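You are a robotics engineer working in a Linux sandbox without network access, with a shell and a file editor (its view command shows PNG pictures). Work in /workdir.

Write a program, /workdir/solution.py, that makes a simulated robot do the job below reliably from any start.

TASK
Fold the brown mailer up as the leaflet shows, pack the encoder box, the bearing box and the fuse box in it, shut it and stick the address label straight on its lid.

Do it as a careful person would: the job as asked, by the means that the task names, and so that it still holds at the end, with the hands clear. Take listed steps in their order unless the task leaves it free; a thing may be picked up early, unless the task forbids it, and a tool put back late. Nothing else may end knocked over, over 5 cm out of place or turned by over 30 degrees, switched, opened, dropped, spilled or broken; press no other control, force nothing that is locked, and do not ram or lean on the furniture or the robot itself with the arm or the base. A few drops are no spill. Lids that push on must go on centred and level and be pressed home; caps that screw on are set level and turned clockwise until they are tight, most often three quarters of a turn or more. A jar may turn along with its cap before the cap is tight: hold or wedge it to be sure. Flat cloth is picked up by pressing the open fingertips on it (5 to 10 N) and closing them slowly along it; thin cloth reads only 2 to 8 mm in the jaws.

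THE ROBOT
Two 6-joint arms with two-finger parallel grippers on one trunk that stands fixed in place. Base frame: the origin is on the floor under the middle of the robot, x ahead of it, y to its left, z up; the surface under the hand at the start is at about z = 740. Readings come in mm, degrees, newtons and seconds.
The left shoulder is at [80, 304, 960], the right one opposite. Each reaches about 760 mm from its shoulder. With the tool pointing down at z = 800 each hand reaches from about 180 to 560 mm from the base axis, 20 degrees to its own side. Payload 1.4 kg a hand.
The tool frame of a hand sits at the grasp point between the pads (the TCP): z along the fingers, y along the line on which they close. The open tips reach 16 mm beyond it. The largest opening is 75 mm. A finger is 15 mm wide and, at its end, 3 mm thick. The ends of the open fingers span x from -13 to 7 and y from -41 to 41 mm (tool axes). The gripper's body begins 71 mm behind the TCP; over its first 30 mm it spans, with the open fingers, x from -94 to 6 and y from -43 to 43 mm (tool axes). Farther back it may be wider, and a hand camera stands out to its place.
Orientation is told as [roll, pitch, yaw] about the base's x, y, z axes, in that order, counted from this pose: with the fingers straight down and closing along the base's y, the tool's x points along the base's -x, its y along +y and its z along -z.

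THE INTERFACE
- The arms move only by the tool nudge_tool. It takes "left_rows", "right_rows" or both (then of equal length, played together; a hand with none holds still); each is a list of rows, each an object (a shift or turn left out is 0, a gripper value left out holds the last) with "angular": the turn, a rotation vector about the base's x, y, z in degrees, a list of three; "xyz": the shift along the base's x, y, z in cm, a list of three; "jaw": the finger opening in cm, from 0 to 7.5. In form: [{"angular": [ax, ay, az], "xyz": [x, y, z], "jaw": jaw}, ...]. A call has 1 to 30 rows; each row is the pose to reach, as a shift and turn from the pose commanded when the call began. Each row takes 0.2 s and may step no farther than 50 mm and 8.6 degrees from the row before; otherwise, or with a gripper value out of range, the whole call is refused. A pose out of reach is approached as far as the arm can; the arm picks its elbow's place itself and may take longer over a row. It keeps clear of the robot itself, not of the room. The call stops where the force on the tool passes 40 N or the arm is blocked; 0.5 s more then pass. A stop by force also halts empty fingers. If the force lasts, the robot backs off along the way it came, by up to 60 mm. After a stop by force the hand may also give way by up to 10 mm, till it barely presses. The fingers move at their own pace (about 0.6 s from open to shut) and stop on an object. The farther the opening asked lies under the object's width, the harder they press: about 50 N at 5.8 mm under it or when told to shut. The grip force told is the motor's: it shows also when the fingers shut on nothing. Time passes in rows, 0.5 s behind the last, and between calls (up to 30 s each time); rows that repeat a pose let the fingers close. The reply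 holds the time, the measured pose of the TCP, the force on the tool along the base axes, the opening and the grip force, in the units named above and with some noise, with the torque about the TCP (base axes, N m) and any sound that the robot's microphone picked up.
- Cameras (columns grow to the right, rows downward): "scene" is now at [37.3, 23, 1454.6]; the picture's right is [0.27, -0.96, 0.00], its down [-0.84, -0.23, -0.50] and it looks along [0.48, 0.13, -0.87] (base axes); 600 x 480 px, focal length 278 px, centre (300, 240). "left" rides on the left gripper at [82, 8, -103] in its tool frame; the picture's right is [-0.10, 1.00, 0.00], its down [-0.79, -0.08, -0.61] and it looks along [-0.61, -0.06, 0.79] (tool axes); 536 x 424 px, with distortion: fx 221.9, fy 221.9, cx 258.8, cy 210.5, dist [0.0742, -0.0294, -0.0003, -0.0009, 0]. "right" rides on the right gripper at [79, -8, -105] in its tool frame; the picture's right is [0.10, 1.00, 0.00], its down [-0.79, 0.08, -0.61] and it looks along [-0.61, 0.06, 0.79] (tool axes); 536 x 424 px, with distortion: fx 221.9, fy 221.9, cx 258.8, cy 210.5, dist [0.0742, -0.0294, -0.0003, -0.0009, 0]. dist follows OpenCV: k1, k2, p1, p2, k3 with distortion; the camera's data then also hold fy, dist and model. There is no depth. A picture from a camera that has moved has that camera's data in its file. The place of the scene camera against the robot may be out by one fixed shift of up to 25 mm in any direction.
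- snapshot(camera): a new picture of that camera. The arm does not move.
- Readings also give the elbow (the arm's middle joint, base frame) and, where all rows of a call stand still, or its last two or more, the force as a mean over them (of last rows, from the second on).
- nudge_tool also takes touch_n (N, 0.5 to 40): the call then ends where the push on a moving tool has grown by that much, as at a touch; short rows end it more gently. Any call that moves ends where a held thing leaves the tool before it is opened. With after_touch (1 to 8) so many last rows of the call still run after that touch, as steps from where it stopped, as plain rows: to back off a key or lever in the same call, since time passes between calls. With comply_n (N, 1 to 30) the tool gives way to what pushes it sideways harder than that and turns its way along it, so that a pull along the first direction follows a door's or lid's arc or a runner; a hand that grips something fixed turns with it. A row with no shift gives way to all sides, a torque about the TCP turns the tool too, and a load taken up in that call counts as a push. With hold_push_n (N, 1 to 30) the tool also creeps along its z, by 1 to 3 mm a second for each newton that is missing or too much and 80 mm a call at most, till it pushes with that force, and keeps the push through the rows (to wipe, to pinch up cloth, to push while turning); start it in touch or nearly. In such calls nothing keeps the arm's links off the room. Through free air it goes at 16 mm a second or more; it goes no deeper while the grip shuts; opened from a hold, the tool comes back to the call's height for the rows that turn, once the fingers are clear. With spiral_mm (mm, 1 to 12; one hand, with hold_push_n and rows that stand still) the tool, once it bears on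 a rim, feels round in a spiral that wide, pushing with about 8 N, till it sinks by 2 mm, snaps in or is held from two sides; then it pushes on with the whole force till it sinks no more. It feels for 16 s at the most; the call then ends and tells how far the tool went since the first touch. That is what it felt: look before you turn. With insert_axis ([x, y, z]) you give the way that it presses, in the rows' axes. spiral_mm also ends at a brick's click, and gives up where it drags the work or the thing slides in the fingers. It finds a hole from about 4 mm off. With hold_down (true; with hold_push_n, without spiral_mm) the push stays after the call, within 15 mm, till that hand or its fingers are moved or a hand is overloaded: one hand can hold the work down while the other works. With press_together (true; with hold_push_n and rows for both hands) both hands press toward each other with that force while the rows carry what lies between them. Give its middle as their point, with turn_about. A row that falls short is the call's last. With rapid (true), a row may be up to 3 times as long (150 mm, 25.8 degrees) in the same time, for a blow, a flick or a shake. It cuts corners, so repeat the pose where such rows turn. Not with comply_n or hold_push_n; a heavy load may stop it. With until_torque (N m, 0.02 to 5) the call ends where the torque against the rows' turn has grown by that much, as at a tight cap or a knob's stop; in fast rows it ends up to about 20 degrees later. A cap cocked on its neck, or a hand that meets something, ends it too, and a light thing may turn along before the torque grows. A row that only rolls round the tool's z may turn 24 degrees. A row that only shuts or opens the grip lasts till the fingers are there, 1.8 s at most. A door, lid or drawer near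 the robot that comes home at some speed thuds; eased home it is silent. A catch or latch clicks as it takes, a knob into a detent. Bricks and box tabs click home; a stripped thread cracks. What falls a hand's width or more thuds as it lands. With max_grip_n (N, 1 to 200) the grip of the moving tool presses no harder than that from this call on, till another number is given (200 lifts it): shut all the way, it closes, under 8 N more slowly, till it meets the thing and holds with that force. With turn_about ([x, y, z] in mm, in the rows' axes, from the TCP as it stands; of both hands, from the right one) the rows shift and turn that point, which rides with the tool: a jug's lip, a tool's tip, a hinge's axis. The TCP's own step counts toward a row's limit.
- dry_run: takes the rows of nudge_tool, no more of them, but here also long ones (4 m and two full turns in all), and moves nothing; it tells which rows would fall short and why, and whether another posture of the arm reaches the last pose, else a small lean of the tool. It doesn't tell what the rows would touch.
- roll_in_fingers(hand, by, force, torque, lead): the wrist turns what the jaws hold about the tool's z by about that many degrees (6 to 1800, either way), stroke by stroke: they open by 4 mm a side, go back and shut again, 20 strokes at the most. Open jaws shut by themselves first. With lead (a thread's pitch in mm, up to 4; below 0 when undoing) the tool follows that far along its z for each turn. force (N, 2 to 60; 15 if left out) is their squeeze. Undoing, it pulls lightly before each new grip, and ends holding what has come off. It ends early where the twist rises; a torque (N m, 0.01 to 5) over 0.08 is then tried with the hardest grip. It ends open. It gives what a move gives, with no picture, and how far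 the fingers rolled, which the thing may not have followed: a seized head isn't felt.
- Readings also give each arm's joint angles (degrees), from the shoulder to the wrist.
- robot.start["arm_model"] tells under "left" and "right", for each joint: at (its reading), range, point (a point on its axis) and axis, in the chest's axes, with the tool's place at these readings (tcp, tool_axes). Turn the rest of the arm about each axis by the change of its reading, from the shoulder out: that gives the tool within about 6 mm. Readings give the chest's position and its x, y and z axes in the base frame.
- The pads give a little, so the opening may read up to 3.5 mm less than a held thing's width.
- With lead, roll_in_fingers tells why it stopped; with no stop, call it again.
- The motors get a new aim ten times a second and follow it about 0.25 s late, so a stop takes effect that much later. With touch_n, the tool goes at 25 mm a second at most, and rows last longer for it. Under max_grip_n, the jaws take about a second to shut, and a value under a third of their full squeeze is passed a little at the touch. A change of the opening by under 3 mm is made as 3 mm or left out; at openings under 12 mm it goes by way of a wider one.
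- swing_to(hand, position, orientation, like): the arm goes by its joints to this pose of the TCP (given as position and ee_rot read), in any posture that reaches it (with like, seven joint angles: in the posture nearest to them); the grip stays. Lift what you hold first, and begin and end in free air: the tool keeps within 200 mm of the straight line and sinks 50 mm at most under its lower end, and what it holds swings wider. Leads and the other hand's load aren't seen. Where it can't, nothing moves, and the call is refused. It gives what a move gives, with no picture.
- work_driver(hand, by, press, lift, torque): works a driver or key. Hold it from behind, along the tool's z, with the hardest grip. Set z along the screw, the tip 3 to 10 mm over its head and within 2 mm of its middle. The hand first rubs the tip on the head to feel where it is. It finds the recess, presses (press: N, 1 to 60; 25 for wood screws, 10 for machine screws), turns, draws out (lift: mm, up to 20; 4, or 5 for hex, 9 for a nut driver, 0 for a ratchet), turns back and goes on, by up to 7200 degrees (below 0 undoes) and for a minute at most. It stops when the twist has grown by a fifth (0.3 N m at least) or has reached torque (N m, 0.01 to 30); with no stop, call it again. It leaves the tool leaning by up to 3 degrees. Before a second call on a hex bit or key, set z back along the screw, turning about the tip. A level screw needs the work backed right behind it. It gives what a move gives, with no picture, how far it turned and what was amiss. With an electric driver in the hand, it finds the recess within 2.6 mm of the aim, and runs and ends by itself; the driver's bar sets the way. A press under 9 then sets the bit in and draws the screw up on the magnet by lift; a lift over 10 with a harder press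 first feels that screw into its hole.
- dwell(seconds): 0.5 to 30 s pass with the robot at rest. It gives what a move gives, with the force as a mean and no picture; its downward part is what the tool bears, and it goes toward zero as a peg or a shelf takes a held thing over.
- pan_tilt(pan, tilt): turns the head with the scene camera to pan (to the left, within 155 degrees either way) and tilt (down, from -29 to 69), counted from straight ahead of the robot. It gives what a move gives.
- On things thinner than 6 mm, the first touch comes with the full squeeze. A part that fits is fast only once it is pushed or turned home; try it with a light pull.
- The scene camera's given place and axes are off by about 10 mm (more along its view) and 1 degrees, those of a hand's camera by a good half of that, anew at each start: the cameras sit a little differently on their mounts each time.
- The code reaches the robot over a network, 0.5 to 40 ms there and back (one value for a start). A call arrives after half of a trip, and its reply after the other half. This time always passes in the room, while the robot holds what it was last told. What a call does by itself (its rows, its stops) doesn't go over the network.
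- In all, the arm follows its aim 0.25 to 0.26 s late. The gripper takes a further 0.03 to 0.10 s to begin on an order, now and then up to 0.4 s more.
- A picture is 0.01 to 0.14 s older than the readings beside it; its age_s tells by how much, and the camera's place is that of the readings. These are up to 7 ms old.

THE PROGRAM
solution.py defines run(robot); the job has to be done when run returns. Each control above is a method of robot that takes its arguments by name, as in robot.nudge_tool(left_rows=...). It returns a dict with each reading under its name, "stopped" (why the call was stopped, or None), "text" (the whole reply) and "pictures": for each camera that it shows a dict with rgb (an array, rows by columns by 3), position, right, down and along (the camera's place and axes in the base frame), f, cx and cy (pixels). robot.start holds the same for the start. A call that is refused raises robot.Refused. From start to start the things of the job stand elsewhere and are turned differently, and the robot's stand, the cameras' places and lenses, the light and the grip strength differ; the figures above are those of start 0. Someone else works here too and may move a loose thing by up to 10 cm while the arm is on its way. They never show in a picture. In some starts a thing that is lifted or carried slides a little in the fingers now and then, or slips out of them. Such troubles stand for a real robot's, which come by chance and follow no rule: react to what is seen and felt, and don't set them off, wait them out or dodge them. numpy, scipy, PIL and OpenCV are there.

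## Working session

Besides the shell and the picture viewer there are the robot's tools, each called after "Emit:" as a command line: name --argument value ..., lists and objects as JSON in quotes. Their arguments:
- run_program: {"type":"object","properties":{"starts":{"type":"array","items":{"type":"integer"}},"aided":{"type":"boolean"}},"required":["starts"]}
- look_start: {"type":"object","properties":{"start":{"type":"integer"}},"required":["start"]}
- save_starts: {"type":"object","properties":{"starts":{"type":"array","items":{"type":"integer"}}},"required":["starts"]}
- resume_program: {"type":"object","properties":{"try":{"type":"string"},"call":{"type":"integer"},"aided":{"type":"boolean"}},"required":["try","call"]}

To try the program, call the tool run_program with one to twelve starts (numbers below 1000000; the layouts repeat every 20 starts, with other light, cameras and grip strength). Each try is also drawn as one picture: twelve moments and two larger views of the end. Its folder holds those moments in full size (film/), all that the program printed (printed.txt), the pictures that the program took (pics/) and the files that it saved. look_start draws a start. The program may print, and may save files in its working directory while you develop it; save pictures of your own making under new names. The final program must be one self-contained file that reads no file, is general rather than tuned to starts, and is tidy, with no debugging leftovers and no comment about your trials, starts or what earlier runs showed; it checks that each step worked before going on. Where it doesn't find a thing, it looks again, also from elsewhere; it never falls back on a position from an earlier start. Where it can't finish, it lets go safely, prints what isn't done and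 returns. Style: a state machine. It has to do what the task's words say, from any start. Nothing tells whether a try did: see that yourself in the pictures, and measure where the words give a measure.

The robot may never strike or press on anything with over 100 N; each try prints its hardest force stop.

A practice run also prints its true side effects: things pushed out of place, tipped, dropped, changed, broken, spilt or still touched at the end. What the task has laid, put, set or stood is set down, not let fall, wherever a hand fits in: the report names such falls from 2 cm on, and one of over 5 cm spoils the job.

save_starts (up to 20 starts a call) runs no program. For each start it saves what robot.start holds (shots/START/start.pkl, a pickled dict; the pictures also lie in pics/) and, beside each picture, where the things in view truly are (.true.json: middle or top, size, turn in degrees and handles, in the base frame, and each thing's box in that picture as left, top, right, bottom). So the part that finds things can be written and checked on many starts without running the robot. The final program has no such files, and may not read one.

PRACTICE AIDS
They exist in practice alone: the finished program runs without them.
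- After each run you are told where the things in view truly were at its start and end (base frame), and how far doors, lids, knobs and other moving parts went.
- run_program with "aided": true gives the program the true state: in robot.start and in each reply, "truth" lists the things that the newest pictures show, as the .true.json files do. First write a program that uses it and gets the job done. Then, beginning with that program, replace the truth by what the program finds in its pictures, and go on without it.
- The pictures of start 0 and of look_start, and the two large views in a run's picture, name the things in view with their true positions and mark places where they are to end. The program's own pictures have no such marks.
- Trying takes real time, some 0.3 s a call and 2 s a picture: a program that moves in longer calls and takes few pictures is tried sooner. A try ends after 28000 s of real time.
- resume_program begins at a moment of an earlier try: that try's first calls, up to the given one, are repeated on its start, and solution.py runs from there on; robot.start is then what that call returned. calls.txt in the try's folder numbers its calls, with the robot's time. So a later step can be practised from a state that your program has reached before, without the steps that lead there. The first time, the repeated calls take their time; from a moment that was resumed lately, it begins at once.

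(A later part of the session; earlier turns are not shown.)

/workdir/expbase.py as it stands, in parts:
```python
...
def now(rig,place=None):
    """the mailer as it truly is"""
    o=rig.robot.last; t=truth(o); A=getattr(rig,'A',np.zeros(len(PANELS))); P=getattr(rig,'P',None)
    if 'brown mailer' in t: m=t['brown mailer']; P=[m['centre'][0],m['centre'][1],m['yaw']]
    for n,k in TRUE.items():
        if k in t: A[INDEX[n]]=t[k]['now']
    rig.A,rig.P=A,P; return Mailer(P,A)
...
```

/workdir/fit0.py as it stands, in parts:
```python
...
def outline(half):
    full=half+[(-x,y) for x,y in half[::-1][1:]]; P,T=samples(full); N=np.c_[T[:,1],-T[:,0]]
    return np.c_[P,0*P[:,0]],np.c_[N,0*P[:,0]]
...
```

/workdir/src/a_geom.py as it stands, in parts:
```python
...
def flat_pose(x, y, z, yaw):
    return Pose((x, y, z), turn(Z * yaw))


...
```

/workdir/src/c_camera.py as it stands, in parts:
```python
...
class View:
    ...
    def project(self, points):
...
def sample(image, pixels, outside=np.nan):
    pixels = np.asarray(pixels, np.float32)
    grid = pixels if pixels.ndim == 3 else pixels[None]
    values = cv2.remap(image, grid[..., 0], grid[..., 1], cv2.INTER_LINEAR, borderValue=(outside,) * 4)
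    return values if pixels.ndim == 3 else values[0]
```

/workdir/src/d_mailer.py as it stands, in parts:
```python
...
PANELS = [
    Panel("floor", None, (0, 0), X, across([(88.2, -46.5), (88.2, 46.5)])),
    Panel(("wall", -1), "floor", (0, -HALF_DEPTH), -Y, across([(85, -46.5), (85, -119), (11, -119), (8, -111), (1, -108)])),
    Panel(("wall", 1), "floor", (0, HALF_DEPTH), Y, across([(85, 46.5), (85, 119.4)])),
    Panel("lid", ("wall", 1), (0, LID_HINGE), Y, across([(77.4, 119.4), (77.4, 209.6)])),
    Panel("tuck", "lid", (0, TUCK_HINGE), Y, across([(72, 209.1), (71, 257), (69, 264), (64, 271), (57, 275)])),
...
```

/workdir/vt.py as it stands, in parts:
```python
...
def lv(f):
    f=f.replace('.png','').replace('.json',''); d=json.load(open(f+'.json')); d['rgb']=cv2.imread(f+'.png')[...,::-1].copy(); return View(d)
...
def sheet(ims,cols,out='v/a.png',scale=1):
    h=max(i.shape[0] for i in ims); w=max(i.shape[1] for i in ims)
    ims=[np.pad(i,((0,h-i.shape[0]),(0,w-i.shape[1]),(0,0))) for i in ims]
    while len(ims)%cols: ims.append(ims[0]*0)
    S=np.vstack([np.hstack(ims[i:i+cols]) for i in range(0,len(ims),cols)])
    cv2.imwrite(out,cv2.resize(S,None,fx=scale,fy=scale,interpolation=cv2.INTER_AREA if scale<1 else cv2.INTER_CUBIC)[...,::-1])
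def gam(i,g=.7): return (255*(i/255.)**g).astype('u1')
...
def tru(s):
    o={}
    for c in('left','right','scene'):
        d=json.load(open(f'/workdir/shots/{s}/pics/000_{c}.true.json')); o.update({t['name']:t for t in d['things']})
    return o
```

```bash
cd /workdir && cat > lay.py <<'E'
from vt import *
S=.36
ims=[]
for s in range(20):
    t=tru(s); gx,gy=np.meshgrid(np.arange(950,50,-1/S),np.arange(750,-750,-1/S),indexing='ij'); P=np.stack([gx,gy,gx*0+740],-1)
    im=np.zeros(gx.shape+(3,),'u1')
    for c in ('scene',):
        v=lv(f'shots/{s}/pics/000_{c}'); im=gam(sample(v.rgb,v.project(P),0))
    im=np.ascontiguousarray(im); px=lambda p:np.round(np.c_[(750-p[:,1])*S,(950-p[:,0])*S]).astype(np.int32)
    for n,col in (('encoder box',(255,255,0)),('bearing box',(0,90,255)),('fuse box',(255,0,0)),('label feeder',(0,255,0)),('address label',(255,0,255))):
        if n in t:
            o=t[n]; w,d=np.array(o['size'][:2])/2; cv2.polylines(im,[px(flat_pose(*o['centre'],o['yaw'])([[w,d,0],[-w,d,0],[-w,-d,0],[w,-d,0]]))],True,col,1)
    o=t['brown mailer']; M=flat_pose(*o['centre'],o['yaw'])
    for p in PANELS: cv2.polylines(im,[px(M(np.c_[p.outline,p.outline[:,0]*0]))],True,(255,255,255),1)
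    cv2.drawMarker(im,tuple(px(np.array([[380,0]]))[0].tolist()),(0,255,255),0,10)
    cv2.putText(im,str(s),(4,20),0,.7,(255,255,0),2); ims.append(im)
sheet(ims[:12],3,'v/a.png'); sheet(ims[12:],3,'v/b.png')
E
python3 lay.py
```

```text
(no output)
```

View /workdir/v/a.png

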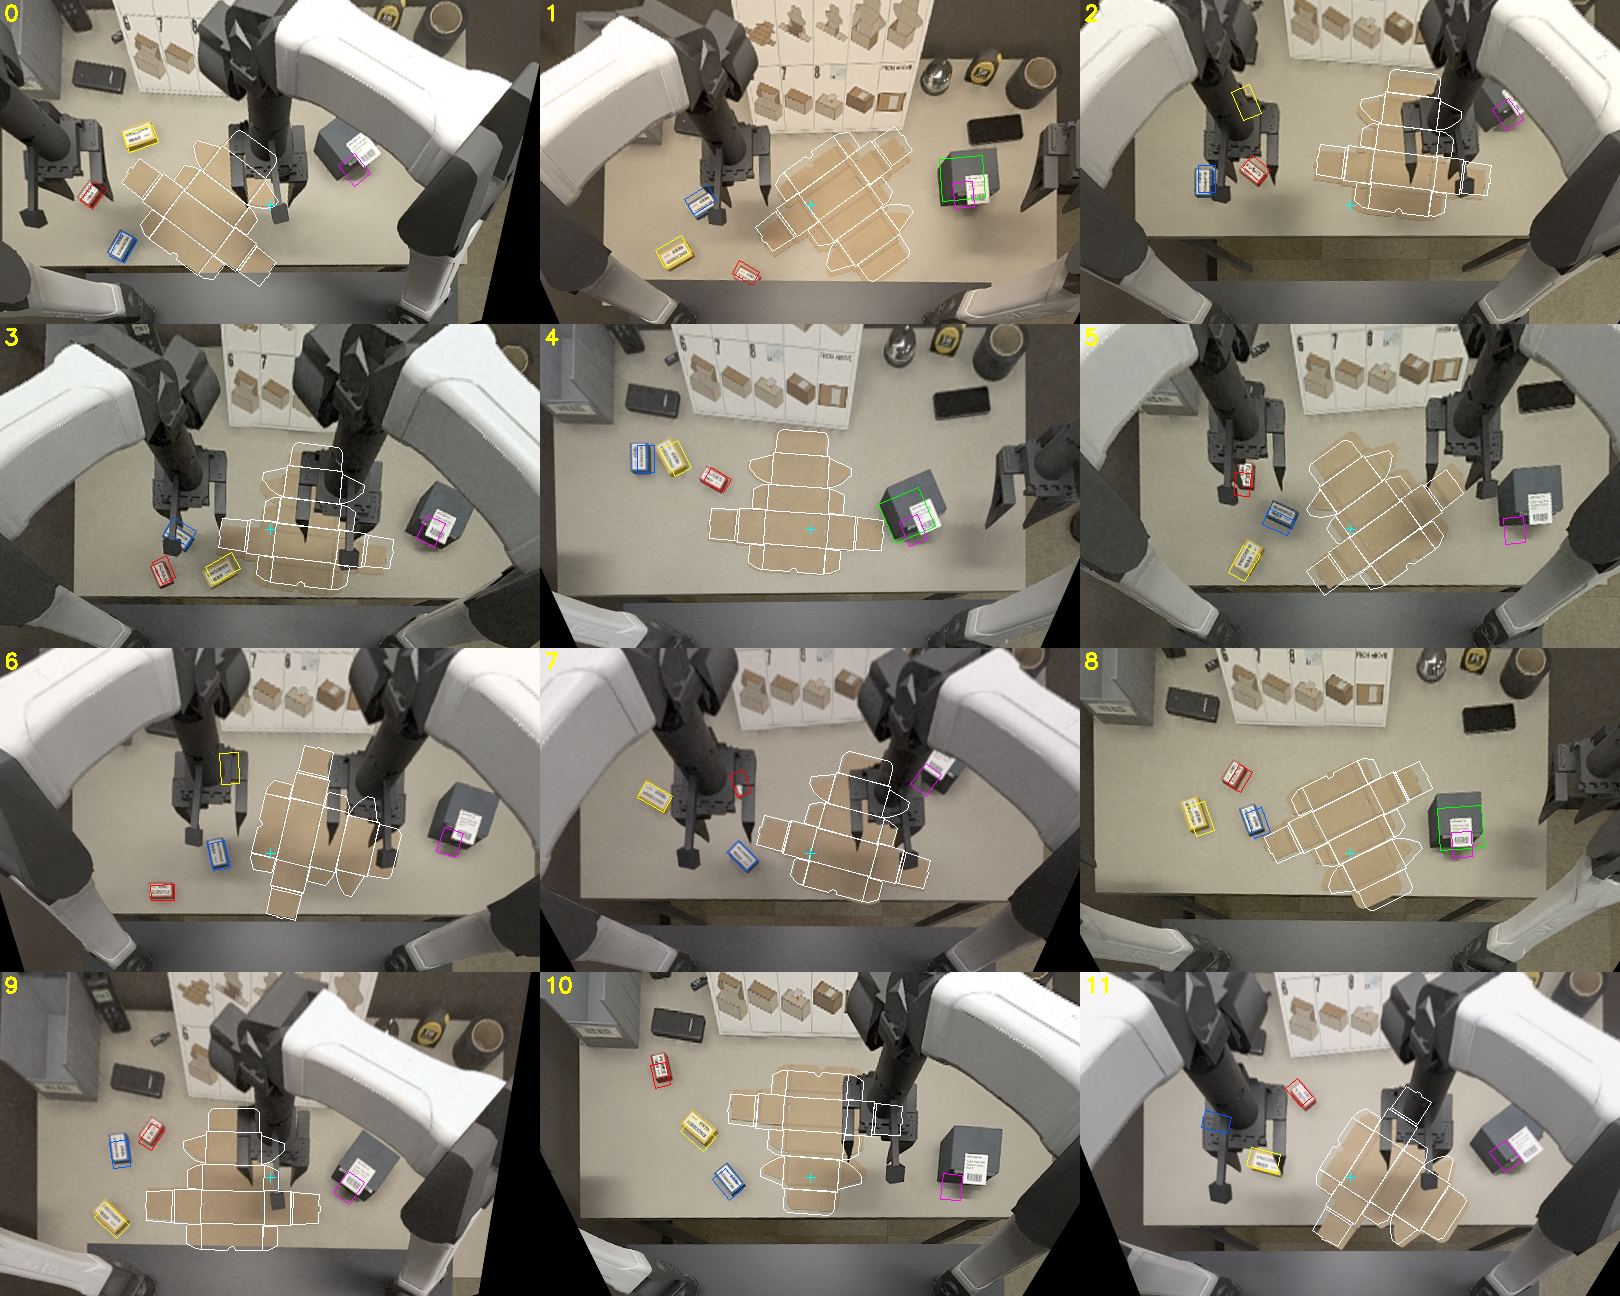

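View /workdir/v/b.png

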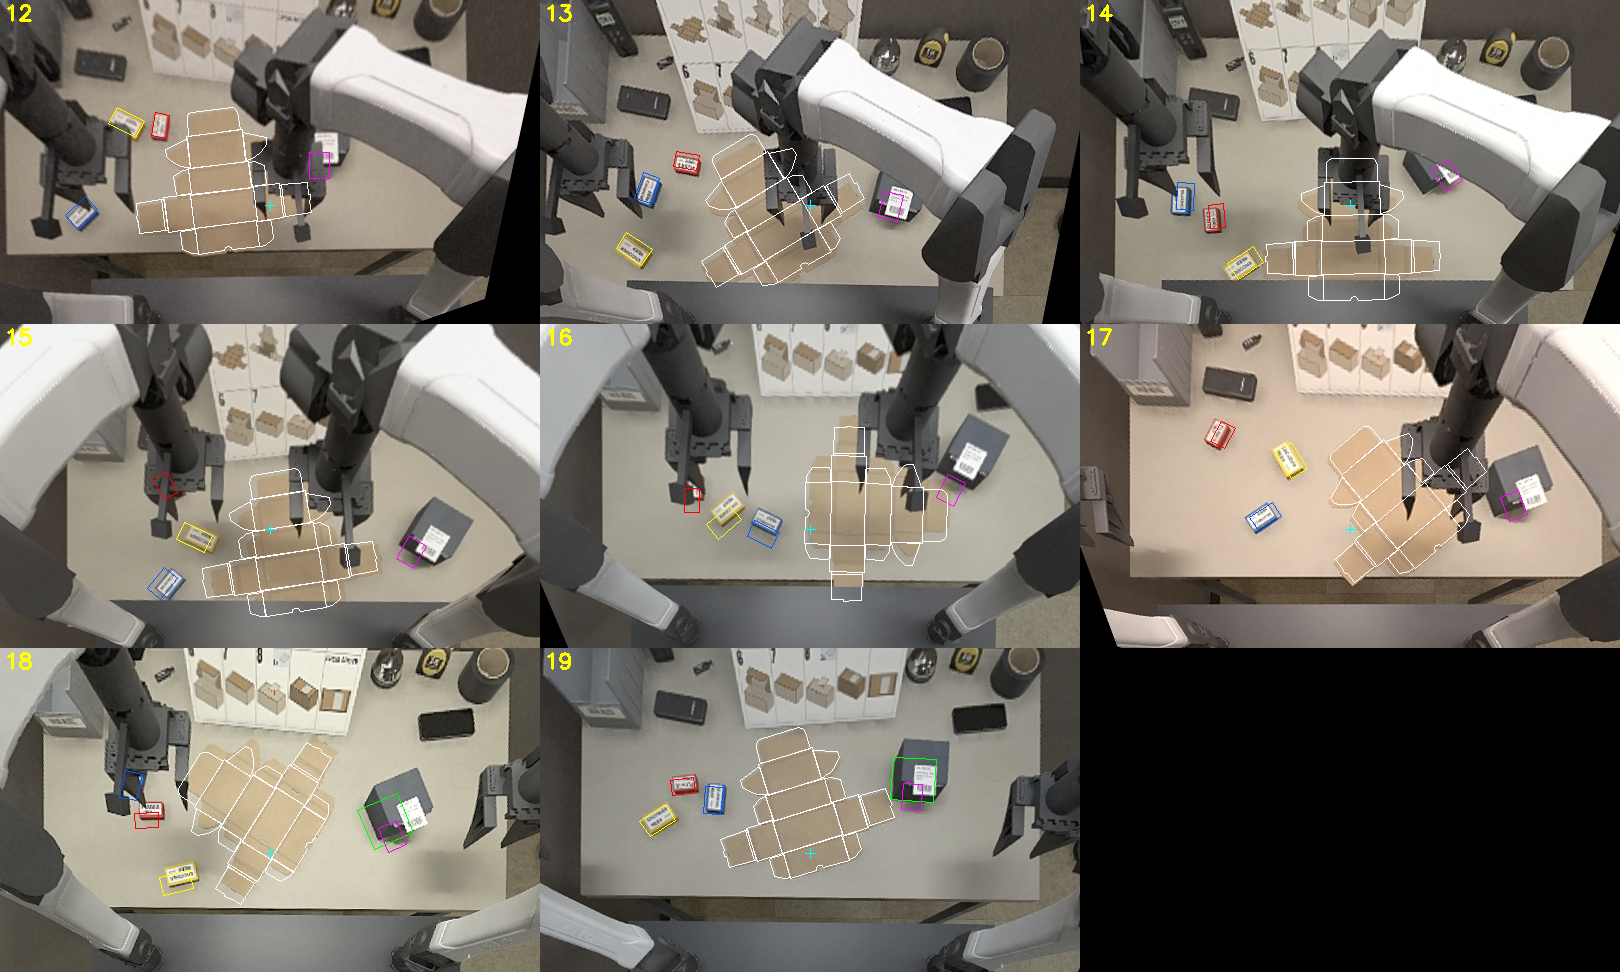

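```bash
cd /workdir && ls && cat mk.sh && wc -l src/*.py expbase.py && cat expbase.py
```

```text
__pycache__
cal1.pkl
cal1.py
cal2.py
cal3.pkl
cal3.py
cal4.py
cal5.py
cam.py
exp.py
expbase.py
fit0.py
kin.py
lay.py
lib0.py
mk.sh
old
p.sh
pics
runs
shots
solution.py
src
start0
t1.py
t2.py
v
vt.py
#!/bin/bash
cd /workdir; cat src/[a-z]_*.py src/dev.py expbase.py ${1:-exp.py} > solution.py; python3 -m py_compile solution.py
  158 src/a_geom.py
  187 src/b_motion.py
   89 src/c_camera.py
  172 src/d_mailer.py
   44 src/dev.py
  142 src/e_fit.py
  241 expbase.py
 1033 total
TIP=np.array([1.,0,16])
def hand(M,at,along,cam,ref=TIP):
    R=M.R@tool_axes(along,cam); return Pose(M(at)-R@ref,R)
def quick_cal(rig,blank):
    park={a:Pose([330,-a.link.sign*330,930],from_rpy([0,-10,0])) for a in rig.arms.values()}
    rig.play({a:line(a.goal,park[a]) for a in park}); S=[]
    for a in park:
        s=-a.link.sign
        for yaw,tx,ty,d in ((0,0,0,290),(-45,0,-25,230),(-100,15,0,290),(-90,-30,-15,200),(-20,-35,0,230),(30,0,-15,260),(0,-10,10,190)):
            R=turn([tx*s,ty,0])@turn(Z*s*yaw)@FINGERS_DOWN
            cam=blank.pose([0,30,0])-R@unit([-.3,0,.95])*d; P=Pose(cam-R@[82,0,-103],R)
            P.p[2]=max(P.p[2],815)
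            while a.margin(P)<4: P=Pose(P.p+unit(a.link.root-P.p)*[3,3,0],turn(np.cross(P.R[:,2],unit((P.p-a.link.root)*[1,1,0])))@P.R)
            rig.go(a,P,settle=2); v=rig.look(a); v.doubt=np.array([12.]*3+[4.]*3); S.append(Sighting(a,v,blank))
        rig.go(a,park[a],settle=0)
        a.cast=float(np.median([x.view.cast for x in S if x.arm is a]))
    print([x.agreeing for x in S])
    B,e=calibrate(list(park),[x for x in S if x.agreeing>70],blank); print('cal',B.place,e)
    for a in park: print(a.errors)
    return B
def to_truth(rig,B,M):
    """re-gauges the calibration so that the blank lies where the truth says"""
    G=M*B.pose.inv()
    for a in rig.arms.values():
        T=G*a.root(a.errors); a.errors[9:12]=rotvec(T.R); a.errors[6:9]=T(a.link.root)-a.link.root; a.goal=a.pose
def show(rig,tag,M=None,cam=None):
    o=rig.robot.snapshot(camera=cam) if cam else rig.robot.last
    s=f'[{rig.robot.n}] {tag}: '
    for a in rig.arms.values():
        if a.pose.p[2]<900 and not getattr(a,'holding',0):
            P=a.pose; e=P.minus(a.goal); s+=f'{a.side[0]} tip{M.inv()(P(getattr(a,"ref",TIP)))} e{e[:3]@M.R} F{a.force@M.R} w{a.width:.0f} | '
    print(s+angles(o))

def touch(rig,arm,P,depth=7):
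    """P: pose at which the tip should just touch. returns height error"""
    rig.play({arm:line(arm.goal,P.shifted(Z*6))+line(P.shifted(Z*6),P.shifted(-Z*depth),mm=5)},settle=1)
    dz=arm.pose.p[2]-P.p[2]
    if dz<-depth+4: rig.go(arm,P.shifted(-Z*(depth+6)),mm=4,settle=1); dz=arm.pose.p[2]-P.p[2]
    return dz+.3

def resume(robot):
    n,obj=restore(robot); robot=Counting(robot,n); obj[0].robot=robot; obj[0].take(robot.start)
    for a in obj[0].arms.values():
        if not hasattr(a,'heading'): a.heading=np.zeros(6)
    return (robot,)+tuple(obj)

def fpose(M,at,out,tilt,cam,w,finger=1):
    """pose with the inner (finger=1) or outer (-1) pad's tip at `at`; tilt>0 leans the hand's top inward"""
    out=np.array(out,float); al=out*sind(tilt)-Z*cosd(tilt); y=tool_axes(al,cam)[:,1]
    inward=-out*cosd(tilt)-Z*sind(tilt)
    ref=TIP+Y*(w/2)*finger*np.sign(y@inward)
    return hand(M,at,al,cam,ref),ref
LOG=[]
_send=Rig.send
def _logged(self,rows,options):
    ok=_send(self,rows,options)
    if ok:
        for a in rows[0]: LOG.append((a.side,a.link.inverse(a.command),a.q.copy(),a.force.copy(),np.array(self.reply[a.side+'_ft_torque']),a.heading.copy(),a.goal.p.copy()))
        pickle.dump(LOG,open('log.pkl','wb'))
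    return ok
Rig.send=_logged
def straddle(rig,arm,M,at,out,cam,T,w0=75,W=20,G=9):
    W=-Z*W; at=np.array(at,float)
    def P(at,t,w):
        p,arm.ref=fpose(M,at,out,t,cam,w); return p
    def tip():
        P(at,0,arm.width); return M.inv()(arm.pose(arm.ref))
    rig.play({arm:line(arm.goal,P(at+Z*30,0,w0),jaw=w0)},settle=2)
    rig.go(arm,P(at-Z*6,0,w0),mm=5,settle=1); at=tip(); rig.play({arm:[Step(P(at,0,w0),push=W*k) for k in (.4,.7,.7)]})
    rig.play({arm:[Step(arm.goal,jaw=0,push=W*.7)]*3},settle=4,max_grip_n=G)
    w=arm.width; p=tip(); show(rig,'squeezed',M)
    rig.play({arm:[Step(P(p,t,w),push=W) for t in np.linspace(3,T,int(T/3.3))]},settle=1); show(rig,'tilt',M)
    rig.play({arm:[Step(P(p,T,w),jaw=min(75,w+10),push=W*.3)]*2+line(P(p,T,w),P(p+Z*45,T*.7,w),mm=15)},max_grip_n=200)
    arm.ref=TIP

def press(rig,arm,H,N=20,jaw=70,**k):
    rig.play({arm:line(arm.goal,H.shifted(Z*30),jaw=jaw)+line(H.shifted(Z*30),H.shifted(-Z*6),mm=9)+[Step(H.shifted(-Z*3),push=-Z*N)]},settle=1,**k)
def e2(a): return np.array([-cosd(a),sind(a)])
def chainP(t1,t2,r): return 73*e2(t1)+7*e2(t1+t2/2)+r*e2(t1+t2)
def retreat(rig,arm,d=90,**k):
    rig.go(arm,arm.goal.shifted(-arm.goal.R[:,2]*d),**k)
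def crease(length,a): return 0.04*length*min(a,15)*(a>0)
def follow(rig,paths,rows=4,most=8,tag=None,M=None,keep=False,**k):
    n=max(map(len,paths.values()))
    for a in paths:
        if not keep: a.load=np.zeros(3)
    for first in range(0,n,rows):
        part={a:[Step(s.pose,s.jaw,a.load+s.push) for s in st[min(first,len(st)-1):first+rows]] for a,st in paths.items()}
        if not rig.play(part,settle=1,**k): return False
        for a in paths:
            q=a.joints_for(a.goal); give=np.degrees(a.link.jacobian(q).T/STIFFNESS[:,None])
            a.load=a.load+0.7*np.linalg.lstsq(np.r_[give,0.1*np.eye(3)],np.r_[q-a.q,0,0,0],rcond=None)[0]
            a.load*=min(1,most/max(np.linalg.norm(a.load),1e-6))
        if tag: show(rig,f'{tag}{first+rows} load{list(paths)[0].load@M.R}',M)
    return True

PARK=lambda a:Pose([330,-a.link.sign*330,930],from_rpy([0,-10,0]))
def now(rig,place=None):
    """the mailer as it truly is"""
    o=rig.robot.last; t=truth(o); A=getattr(rig,'A',np.zeros(len(PANELS))); P=getattr(rig,'P',None)
    if 'brown mailer' in t: m=t['brown mailer']; P=[m['centre'][0],m['centre'][1],m['yaw']]
    for n,k in TRUE.items():
        if k in t: A[INDEX[n]]=t[k]['now']
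    rig.A,rig.P=A,P; return Mailer(P,A)
TRUE={('wall',-1):'front wall',('wall',1):'back wall','lid':'lid','tuck':'tuck flap'}
for s_,n_ in((-1,'left'),(1,'right')): TRUE.update({('outer',s_):n_+' outer wall',('top',s_):n_+' wall top',('inner',s_):n_+' inner wall',('ear',s_,-1):n_+' front ear',('ear',s_,1):n_+' back ear',('wing',s_):n_+' lid wing'})
class Flap:
    def __init__(s,rig,arm,M,hinge,out,L,length,cam,jaw=60):
        s.rig,s.arm,s.M,s.hinge,s.out,s.L,s.length,s.cam,s.jaw=rig,arm,M,np.array(hinge,float),np.array(out,float),L,length,cam,jaw
    def P(s,r,a,z=0,t=4,inw=0):
        p,s.arm.ref=fpose(s.M,s.hinge+r*(s.out*cosd(a)+Z*sind(a))+Z*z-s.out*inw,s.out,-t,s.cam,s.jaw,-1); return p
    def W(s,a,f,n): return s.M.R@(-s.out*(f*cosd(a)+n*sind(a))+Z*(n*cosd(a)-f*sind(a)))
    def crack(s,top=45,F=6):
        rig,arm,P,W,L,M=s.rig,s.arm,s.P,s.W,s.L,s.M; z0=-2.7
        rig.play({arm:line(arm.goal,P(L+5,0,50),jaw=s.jaw)+line(P(L+5,0,50),P(L+5,0,10),mm=20)},settle=1)
        rig.play({arm:line(arm.goal,P(L+5,0,z0),mm=5)+[Step(P(L+5,0,z0),push=W(0,0,-4))]},settle=1); show(rig,'down',M)
        rig.play({arm:[Step(P(L+2,0,z0),push=W(0,F*.5,-4)),Step(P(L,0,z0),push=W(0,F,-3)),Step(P(L,0,z0),push=W(0,F,-2)),Step(P(L,0,z0),push=W(0,F,-1))]},settle=1); show(rig,'edge',M)
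        inw=np.clip((M.inv()(arm.pose(arm.ref))-s.hinge)@-s.out+L,-3,6)
        arc=lambda a:Step(P(L,a,z0*cosd(a),inw=inw),push=W(a,F,crease(s.length,a)/L))
        A=np.linspace(4,top,12)
        for i in (0,6): rig.play({arm:[arc(a) for a in A[i:i+6]]},settle=1); show(rig,f'lift{A[i+5]:.0f}',M)
        a=top*.6
        rig.play({arm:[Step(P(L,a,z0,inw=inw),push=W(a,F/3,0)),Step(P(L+10,a*.7,z0,inw=inw))]},settle=1); show(rig,'off',M)
    def raise_(s,a0,top,t=18,deep=12):
        rig,arm,P,W,L,M=s.rig,s.arm,s.P,s.W,s.L,s.M
        d=min(deep,L*sind(a0)-1.5-0)
        def arc(a):
            k=np.interp(a+t,[80,105],[0,1])
            edge=P(L,a,-d*cosd(t)-1.5,t,inw=d*sind(t)-1.5*sind(a)); face=P(L-deep,a,-1.5*cosd(a),t,inw=-1.5*sind(a))
            return Step(edge.toward(face,k),push=W(a,2*(1-k),crease(s.length,a)/(L-deep*k)))
        S=arc(a0).pose
        rig.play({arm:line(arm.goal,S.shifted(M.R@s.out*9),mm=10,jaw=s.jaw)+line(S.shifted(M.R@s.out*9),S,mm=4)},settle=1); show(rig,'under',M)
        follow(rig,{arm:[arc(a) for a in np.linspace(a0+3,top,int((top-a0)/6))]},rows=5,tag='raise',M=M)

def pinch_wall(rig,arm,M,s,e,f0,t0,t1,a=26,h=35,grip=20):
    """e: -1 front, +1 back; tilt>0: hand's top toward the robot"""
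    def P(phi,du=0):
        t=t0+e*(phi-f0)
        c=np.array([s*(85+du),e*(46.5+h*cosd(phi)-a*sind(phi)),-1.5+h*sind(phi)+a*cosd(phi)]); arm.ref=np.array([-1.,0,9])
        return hand(M,c,[0,sind(t),-cosd(t)],-Y,arm.ref)
    S=P(f0); top=f0+abs(t1-t0); A=P(f0,6); A=A.shifted(-A.R[:,2]*55)
    rig.play({arm:line(arm.goal,A,jaw=50)+line(A,P(f0,4),mm=15)+[Step(S)]},settle=1); show(rig,'over ear',M)
    rig.play({arm:[Step(S,jaw=0)]},settle=4,max_grip_n=grip); show(rig,'pinched',M)
    follow(rig,{arm:[Step(P(f)) for f in np.linspace(f0+4,top,12)]},rows=6,tag='wall',M=M)
    rig.play({arm:[Step(arm.goal,jaw=30)]*3+line(arm.goal,arm.goal.shifted(-arm.goal.R[:,2]*60),mm=20)},settle=1,max_grip_n=200); show(rig,'free',M)
def curl(rig,arm,M,s,start,key,r=44):
    def step(t1,t2,t,w,share):
        a=t1+t2; b=max(a,96-t); p=chainP(t1,t2,71.4)-(71.4-r)*e2(b)-3*np.array([sind(b),cosd(b)]); n1=np.array([sind(t1),cosd(t1)])
        w=float(np.clip(w*(1-share)+share*((p@n1+1.5)/sind(t1+t)-1.5),0,75))
        P,arm.ref=fpose(M,[s*(88.2-p[0]),0,max(p[1]-1.5,2)],s*X,-t,-Y,w+3); return Step(P,jaw=w)
    key=np.array([(*start,key[0][2],0,0)]+key,float); S=step(*key[0]).pose; A=S.shifted(M.R@[s*30,0,2])
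    rig.play({arm:line(arm.goal,A.shifted(Z*70+M.R@[s*20,0,0]),jaw=0)+line(A.shifted(Z*70+M.R@[s*20,0,0]),A,mm=25)+line(A,S,mm=10)},settle=1); show(rig,'behind',M)
    for k0,k1 in zip(key,key[1:]):
        rig.play({arm:[step(*(k0+(k1-k0)*x)) for x in np.arange(1,6)/5]},settle=1); show(rig,f'curl{k1}',M)

class Plane:
    """2-D work across a crease: x inward from the hinge, z up from it"""
    def __init__(s,rig,arm,M,hinge,out,cam=-Y):
        s.rig,s.arm,s.M,s.hinge,s.out,s.cam=rig,arm,M,np.array([hinge[0],hinge[1],-1.5]),np.array(out,float),cam
    def P(s,xz,t,w):
        p,s.arm.ref=fpose(s.M,s.hinge-s.out*xz[0]+Z*xz[1],s.out,-t,s.cam,w,-1); return p
    def W(s,f): return s.M.R@(-s.out*f[0]+Z*f[1])
    def tip(s):
        p=s.M.inv()(s.arm.pose(s.arm.ref))-s.hinge; return np.array([-p@s.out,p[2]])
    def lift(s,L,length,top,w=60,F=6,deep=14,tilt=18,t0=4):
        rig,arm,P,W,M=s.rig,s.arm,s.P,s.W,s.M; n=lambda a:e2(a+90); z0=-1.2
        at=lambda r,z:P((-r,z),t0,w)
        rig.play({arm:line(arm.goal,at(L+14,95),jaw=w)+line(at(L+14,95),at(L+5,12),mm=25)},settle=1)
        rig.play({arm:line(arm.goal,at(L+5,z0),mm=5)+[Step(at(L+5,z0),push=W((0,-4)))]},settle=1); show(rig,'down',M)
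        rig.play({arm:[Step(at(L+2,z0),push=W((F*.5,-4)))]+[Step(at(L,z0),push=W((F,-k))) for k in (3,2,1)]},settle=1); show(rig,'edge',M)
        L=L-np.clip(s.tip()[0]+L,-3,6)
        def arc(a):
            k=np.interp(a,[55,95],[0,1]); t=np.interp(a,[30,80],[t0,tilt])
            return Step(P(e2(a)*(L-deep*k)+n(a)*(z0-.3*k),t,w),push=W(-e2(a)*F*(1-k)+n(a)*crease(length,a)/(L-deep*k)))
        A=np.r_[np.arange(4,min(top,40),4.),np.linspace(40,top,int((top-40)/6)+1)]
        for i in range(0,len(A),6): rig.play({arm:[arc(a) for a in A[i:i+6]]},settle=1); show(rig,f'lift{A[i:i+6][-1]:.0f}',M)
        return arc
    def close(s,t1,t2,r=50):
        rig,arm,P,W,M=s.rig,s.arm,s.P,s.W,s.M
        def st(a,t,d,w,gap=0):
            # the outer pad touches the wall's top corner, tip d past it
            c=73*e2(a)-1.5*e2(a+90); f=np.array([sind(t),-cosd(t)]); y=np.array([cosd(t),sind(t)])
            return Step(P(c+f*d-y*gap,t,w),jaw=w)
        t=min(45,90-t1)
        S=st(t1,t,-45,60,5).pose
        rig.play({arm:line(arm.goal,S.shifted(Z*40),jaw=60)+line(S.shifted(Z*40),S,mm=20)},settle=1); show(rig,'ready',M)
        keys=np.array([(t1,t,-45,60,5),(t1,t,12,60,4),(t1+10,min(45,80-t1),18,60,0),(65,27,25,58,0),(90,2,32,56,0),(90,1,45,36,0),(90,0,52,12,0)],float)
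        for k0,k1 in zip(keys,keys[1:]):
            rig.play({arm:[st(*(k0+(k1-k0)*x)) for x in np.arange(1,6)/5]},settle=1); show(rig,f'close{k1}',M)
        if r==0: return st
        rig.play({arm:[Step(arm.goal,jaw=0)]},settle=3,max_grip_n=30); show(rig,'pinch',M,arm.side)
        rig.play({arm:[Step(arm.goal,jaw=30)]*2},settle=1,max_grip_n=200); show(rig,'open',M)
        rig.go(arm,arm.goal.shifted(Z*90),mm=20,settle=1); show(rig,'free',M,arm.side)
    def grab(s,L,w,F=6,t0=4,high=95):
        rig,arm,P,W,M=s.rig,s.arm,s.P,s.W,s.M; z0=-1.2
        at=lambda r,z:P((-r,z),t0,w)
        rig.play({arm:line(arm.goal,at(L+14,high),jaw=w)+line(at(L+14,high),at(L+7,12),mm=25)},settle=1)
        rig.play({arm:line(arm.goal,at(L+7,z0),mm=5)+[Step(at(L+7,z0),push=W((0,-4)))]},settle=1); show(rig,'down',M)
        rig.play({arm:[Step(at(L+4,z0),push=W((F*.4,-3))),Step(at(L+1,z0),push=W((F*.7,-3)))]+[Step(at(L,z0),push=W((F,-k))) for k in (3,2,1)]},settle=1); show(rig,'edge',M)
        return np.clip(s.tip()[0]+L,-3,6)
    def curl(s,keys,w=45):
        rig,arm,P,W,M=s.rig,s.arm,s.P,s.W,s.M; n=lambda a:e2(a+90)
        inw=s.grab(151.3,w)
        def st(t1,t2,deep,t,F):
            a=t1+t2
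            return Step(P(73*e2(t1)+(78.3-deep-inw)*e2(a)-1.3*n(a),t,w),push=W(-e2(a)*F+n(a)*min(a/25,1)*.7))
        keys=np.array([(0,0,0,4,6)]+keys,float)
        for k0,k1 in zip(keys,keys[1:]):
            rig.play({arm:[st(*(k0+(k1-k0)*x)) for x in np.arange(1,6)/5]},settle=1); show(rig,f'curl{k1}',M)
    def crack(s,L,length,top,w=45,F=6):
        rig,arm,P,W,M=s.rig,s.arm,s.P,s.W,s.M; n=lambda a:e2(a+90)
        L=L-s.grab(L,w)
        arc=lambda a:Step(P(e2(a)*L-n(a)*1.2,4,w),push=W(-e2(a)*F+n(a)*crease(length,a)/L))
        rig.play({arm:[arc(a) for a in np.linspace(4,top,int(top/4))]},settle=1); show(rig,f'lift{top}',M)
        a=top*.6
        rig.play({arm:[Step(P(e2(a)*L-n(a)*1.2,4,w),push=W(-e2(a)*F/3)),Step(P(e2(a*.7)*(L+10),4,w)),Step(P(e2(a*.7)*(L+25),4,w))]},settle=1); show(rig,'off',M)
    def sweep(s,keys,approach=True):
        """closed fingers: (angle, radius, tilt) of the tip behind a flap"""
        rig,arm,P,W,M=s.rig,s.arm,s.P,s.W,s.M; n=lambda a:e2(a+90)
        st=lambda a,r,t:Step(P(np.maximum(e2(a)*r-n(a)*4.5,[-999,2.5]),t,0),jaw=0)
        keys=np.array(keys,float); S=st(*keys[0]).pose
        if approach: rig.play({arm:line(arm.goal,S.shifted(Z*25),jaw=0)+line(S.shifted(Z*25),S,mm=10)},settle=1); show(rig,'behind',M)
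        for k0,k1 in zip(keys,keys[1:]):
            rig.play({arm:[st(*(k0+(k1-k0)*x)) for x in np.arange(1,6)/5]},settle=1); show(rig,f'sweep{k1}',M)
def hold(rig,arm,M,u,v,lean,back=0,N=20,jaw=0,high=100):
    """presses with the closed tips; lean: top toward the arm's own side; back: top toward the robot"""
    R=M.R@turn(Y*lean*arm.link.sign)@turn(X*back)@tool_axes(-Z,-Y); H=Pose(M([u,v,0])-R@TIP,R)
    if getattr(arm,'holding',0): rig.play({arm:[Step(arm.pose)]+line(arm.pose,arm.pose.shifted(Z*high))})
    print('hold margin',round(arm.margin(H),1)); arm.holding=0; arm.ref=TIP
    rig.play({arm:line(arm.goal,H.shifted(Z*high),jaw=jaw)+line(H.shifted(Z*high),H.shifted(Z*20))+line(H.shifted(Z*20),H.shifted(-Z*4),mm=8)+[Step(H.shifted(-Z*3),push=-Z*N)]},settle=1)
    show(rig,'hold',M); arm.holding=1
def curl2(s,keys,d,w=45,F=1.5):
    rig,arm,P,W,M=s.rig,s.arm,s.P,s.W,s.M; n=lambda a:e2(a+90)
    inw=s.grab(151.3,w,F=4,high=25)
    def st(t1,t2,deep,t,F):
        a=t1+t2; k=np.interp(a,[60,95],[0,1])
        c=73*e2(t1)+(78.3-inw-deep*k)*e2(a)-1.5*n(a)+d*(1-k)*np.array([sind(t),-cosd(t)])
        return Step(P(np.maximum(c,[-999,-1.2]),t,w),push=W(-e2(a)*F+n(a)*min(a/25,1)*.7))
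    keys=np.array([(0,4,0,4,4)]+keys,float)
    for k0,k1 in zip(keys,keys[1:]):
        rig.play({arm:[st(*(k0+(k1-k0)*x)) for x in np.arange(1,5)/4]},settle=1); show(rig,f'curl{k1}',M)
```

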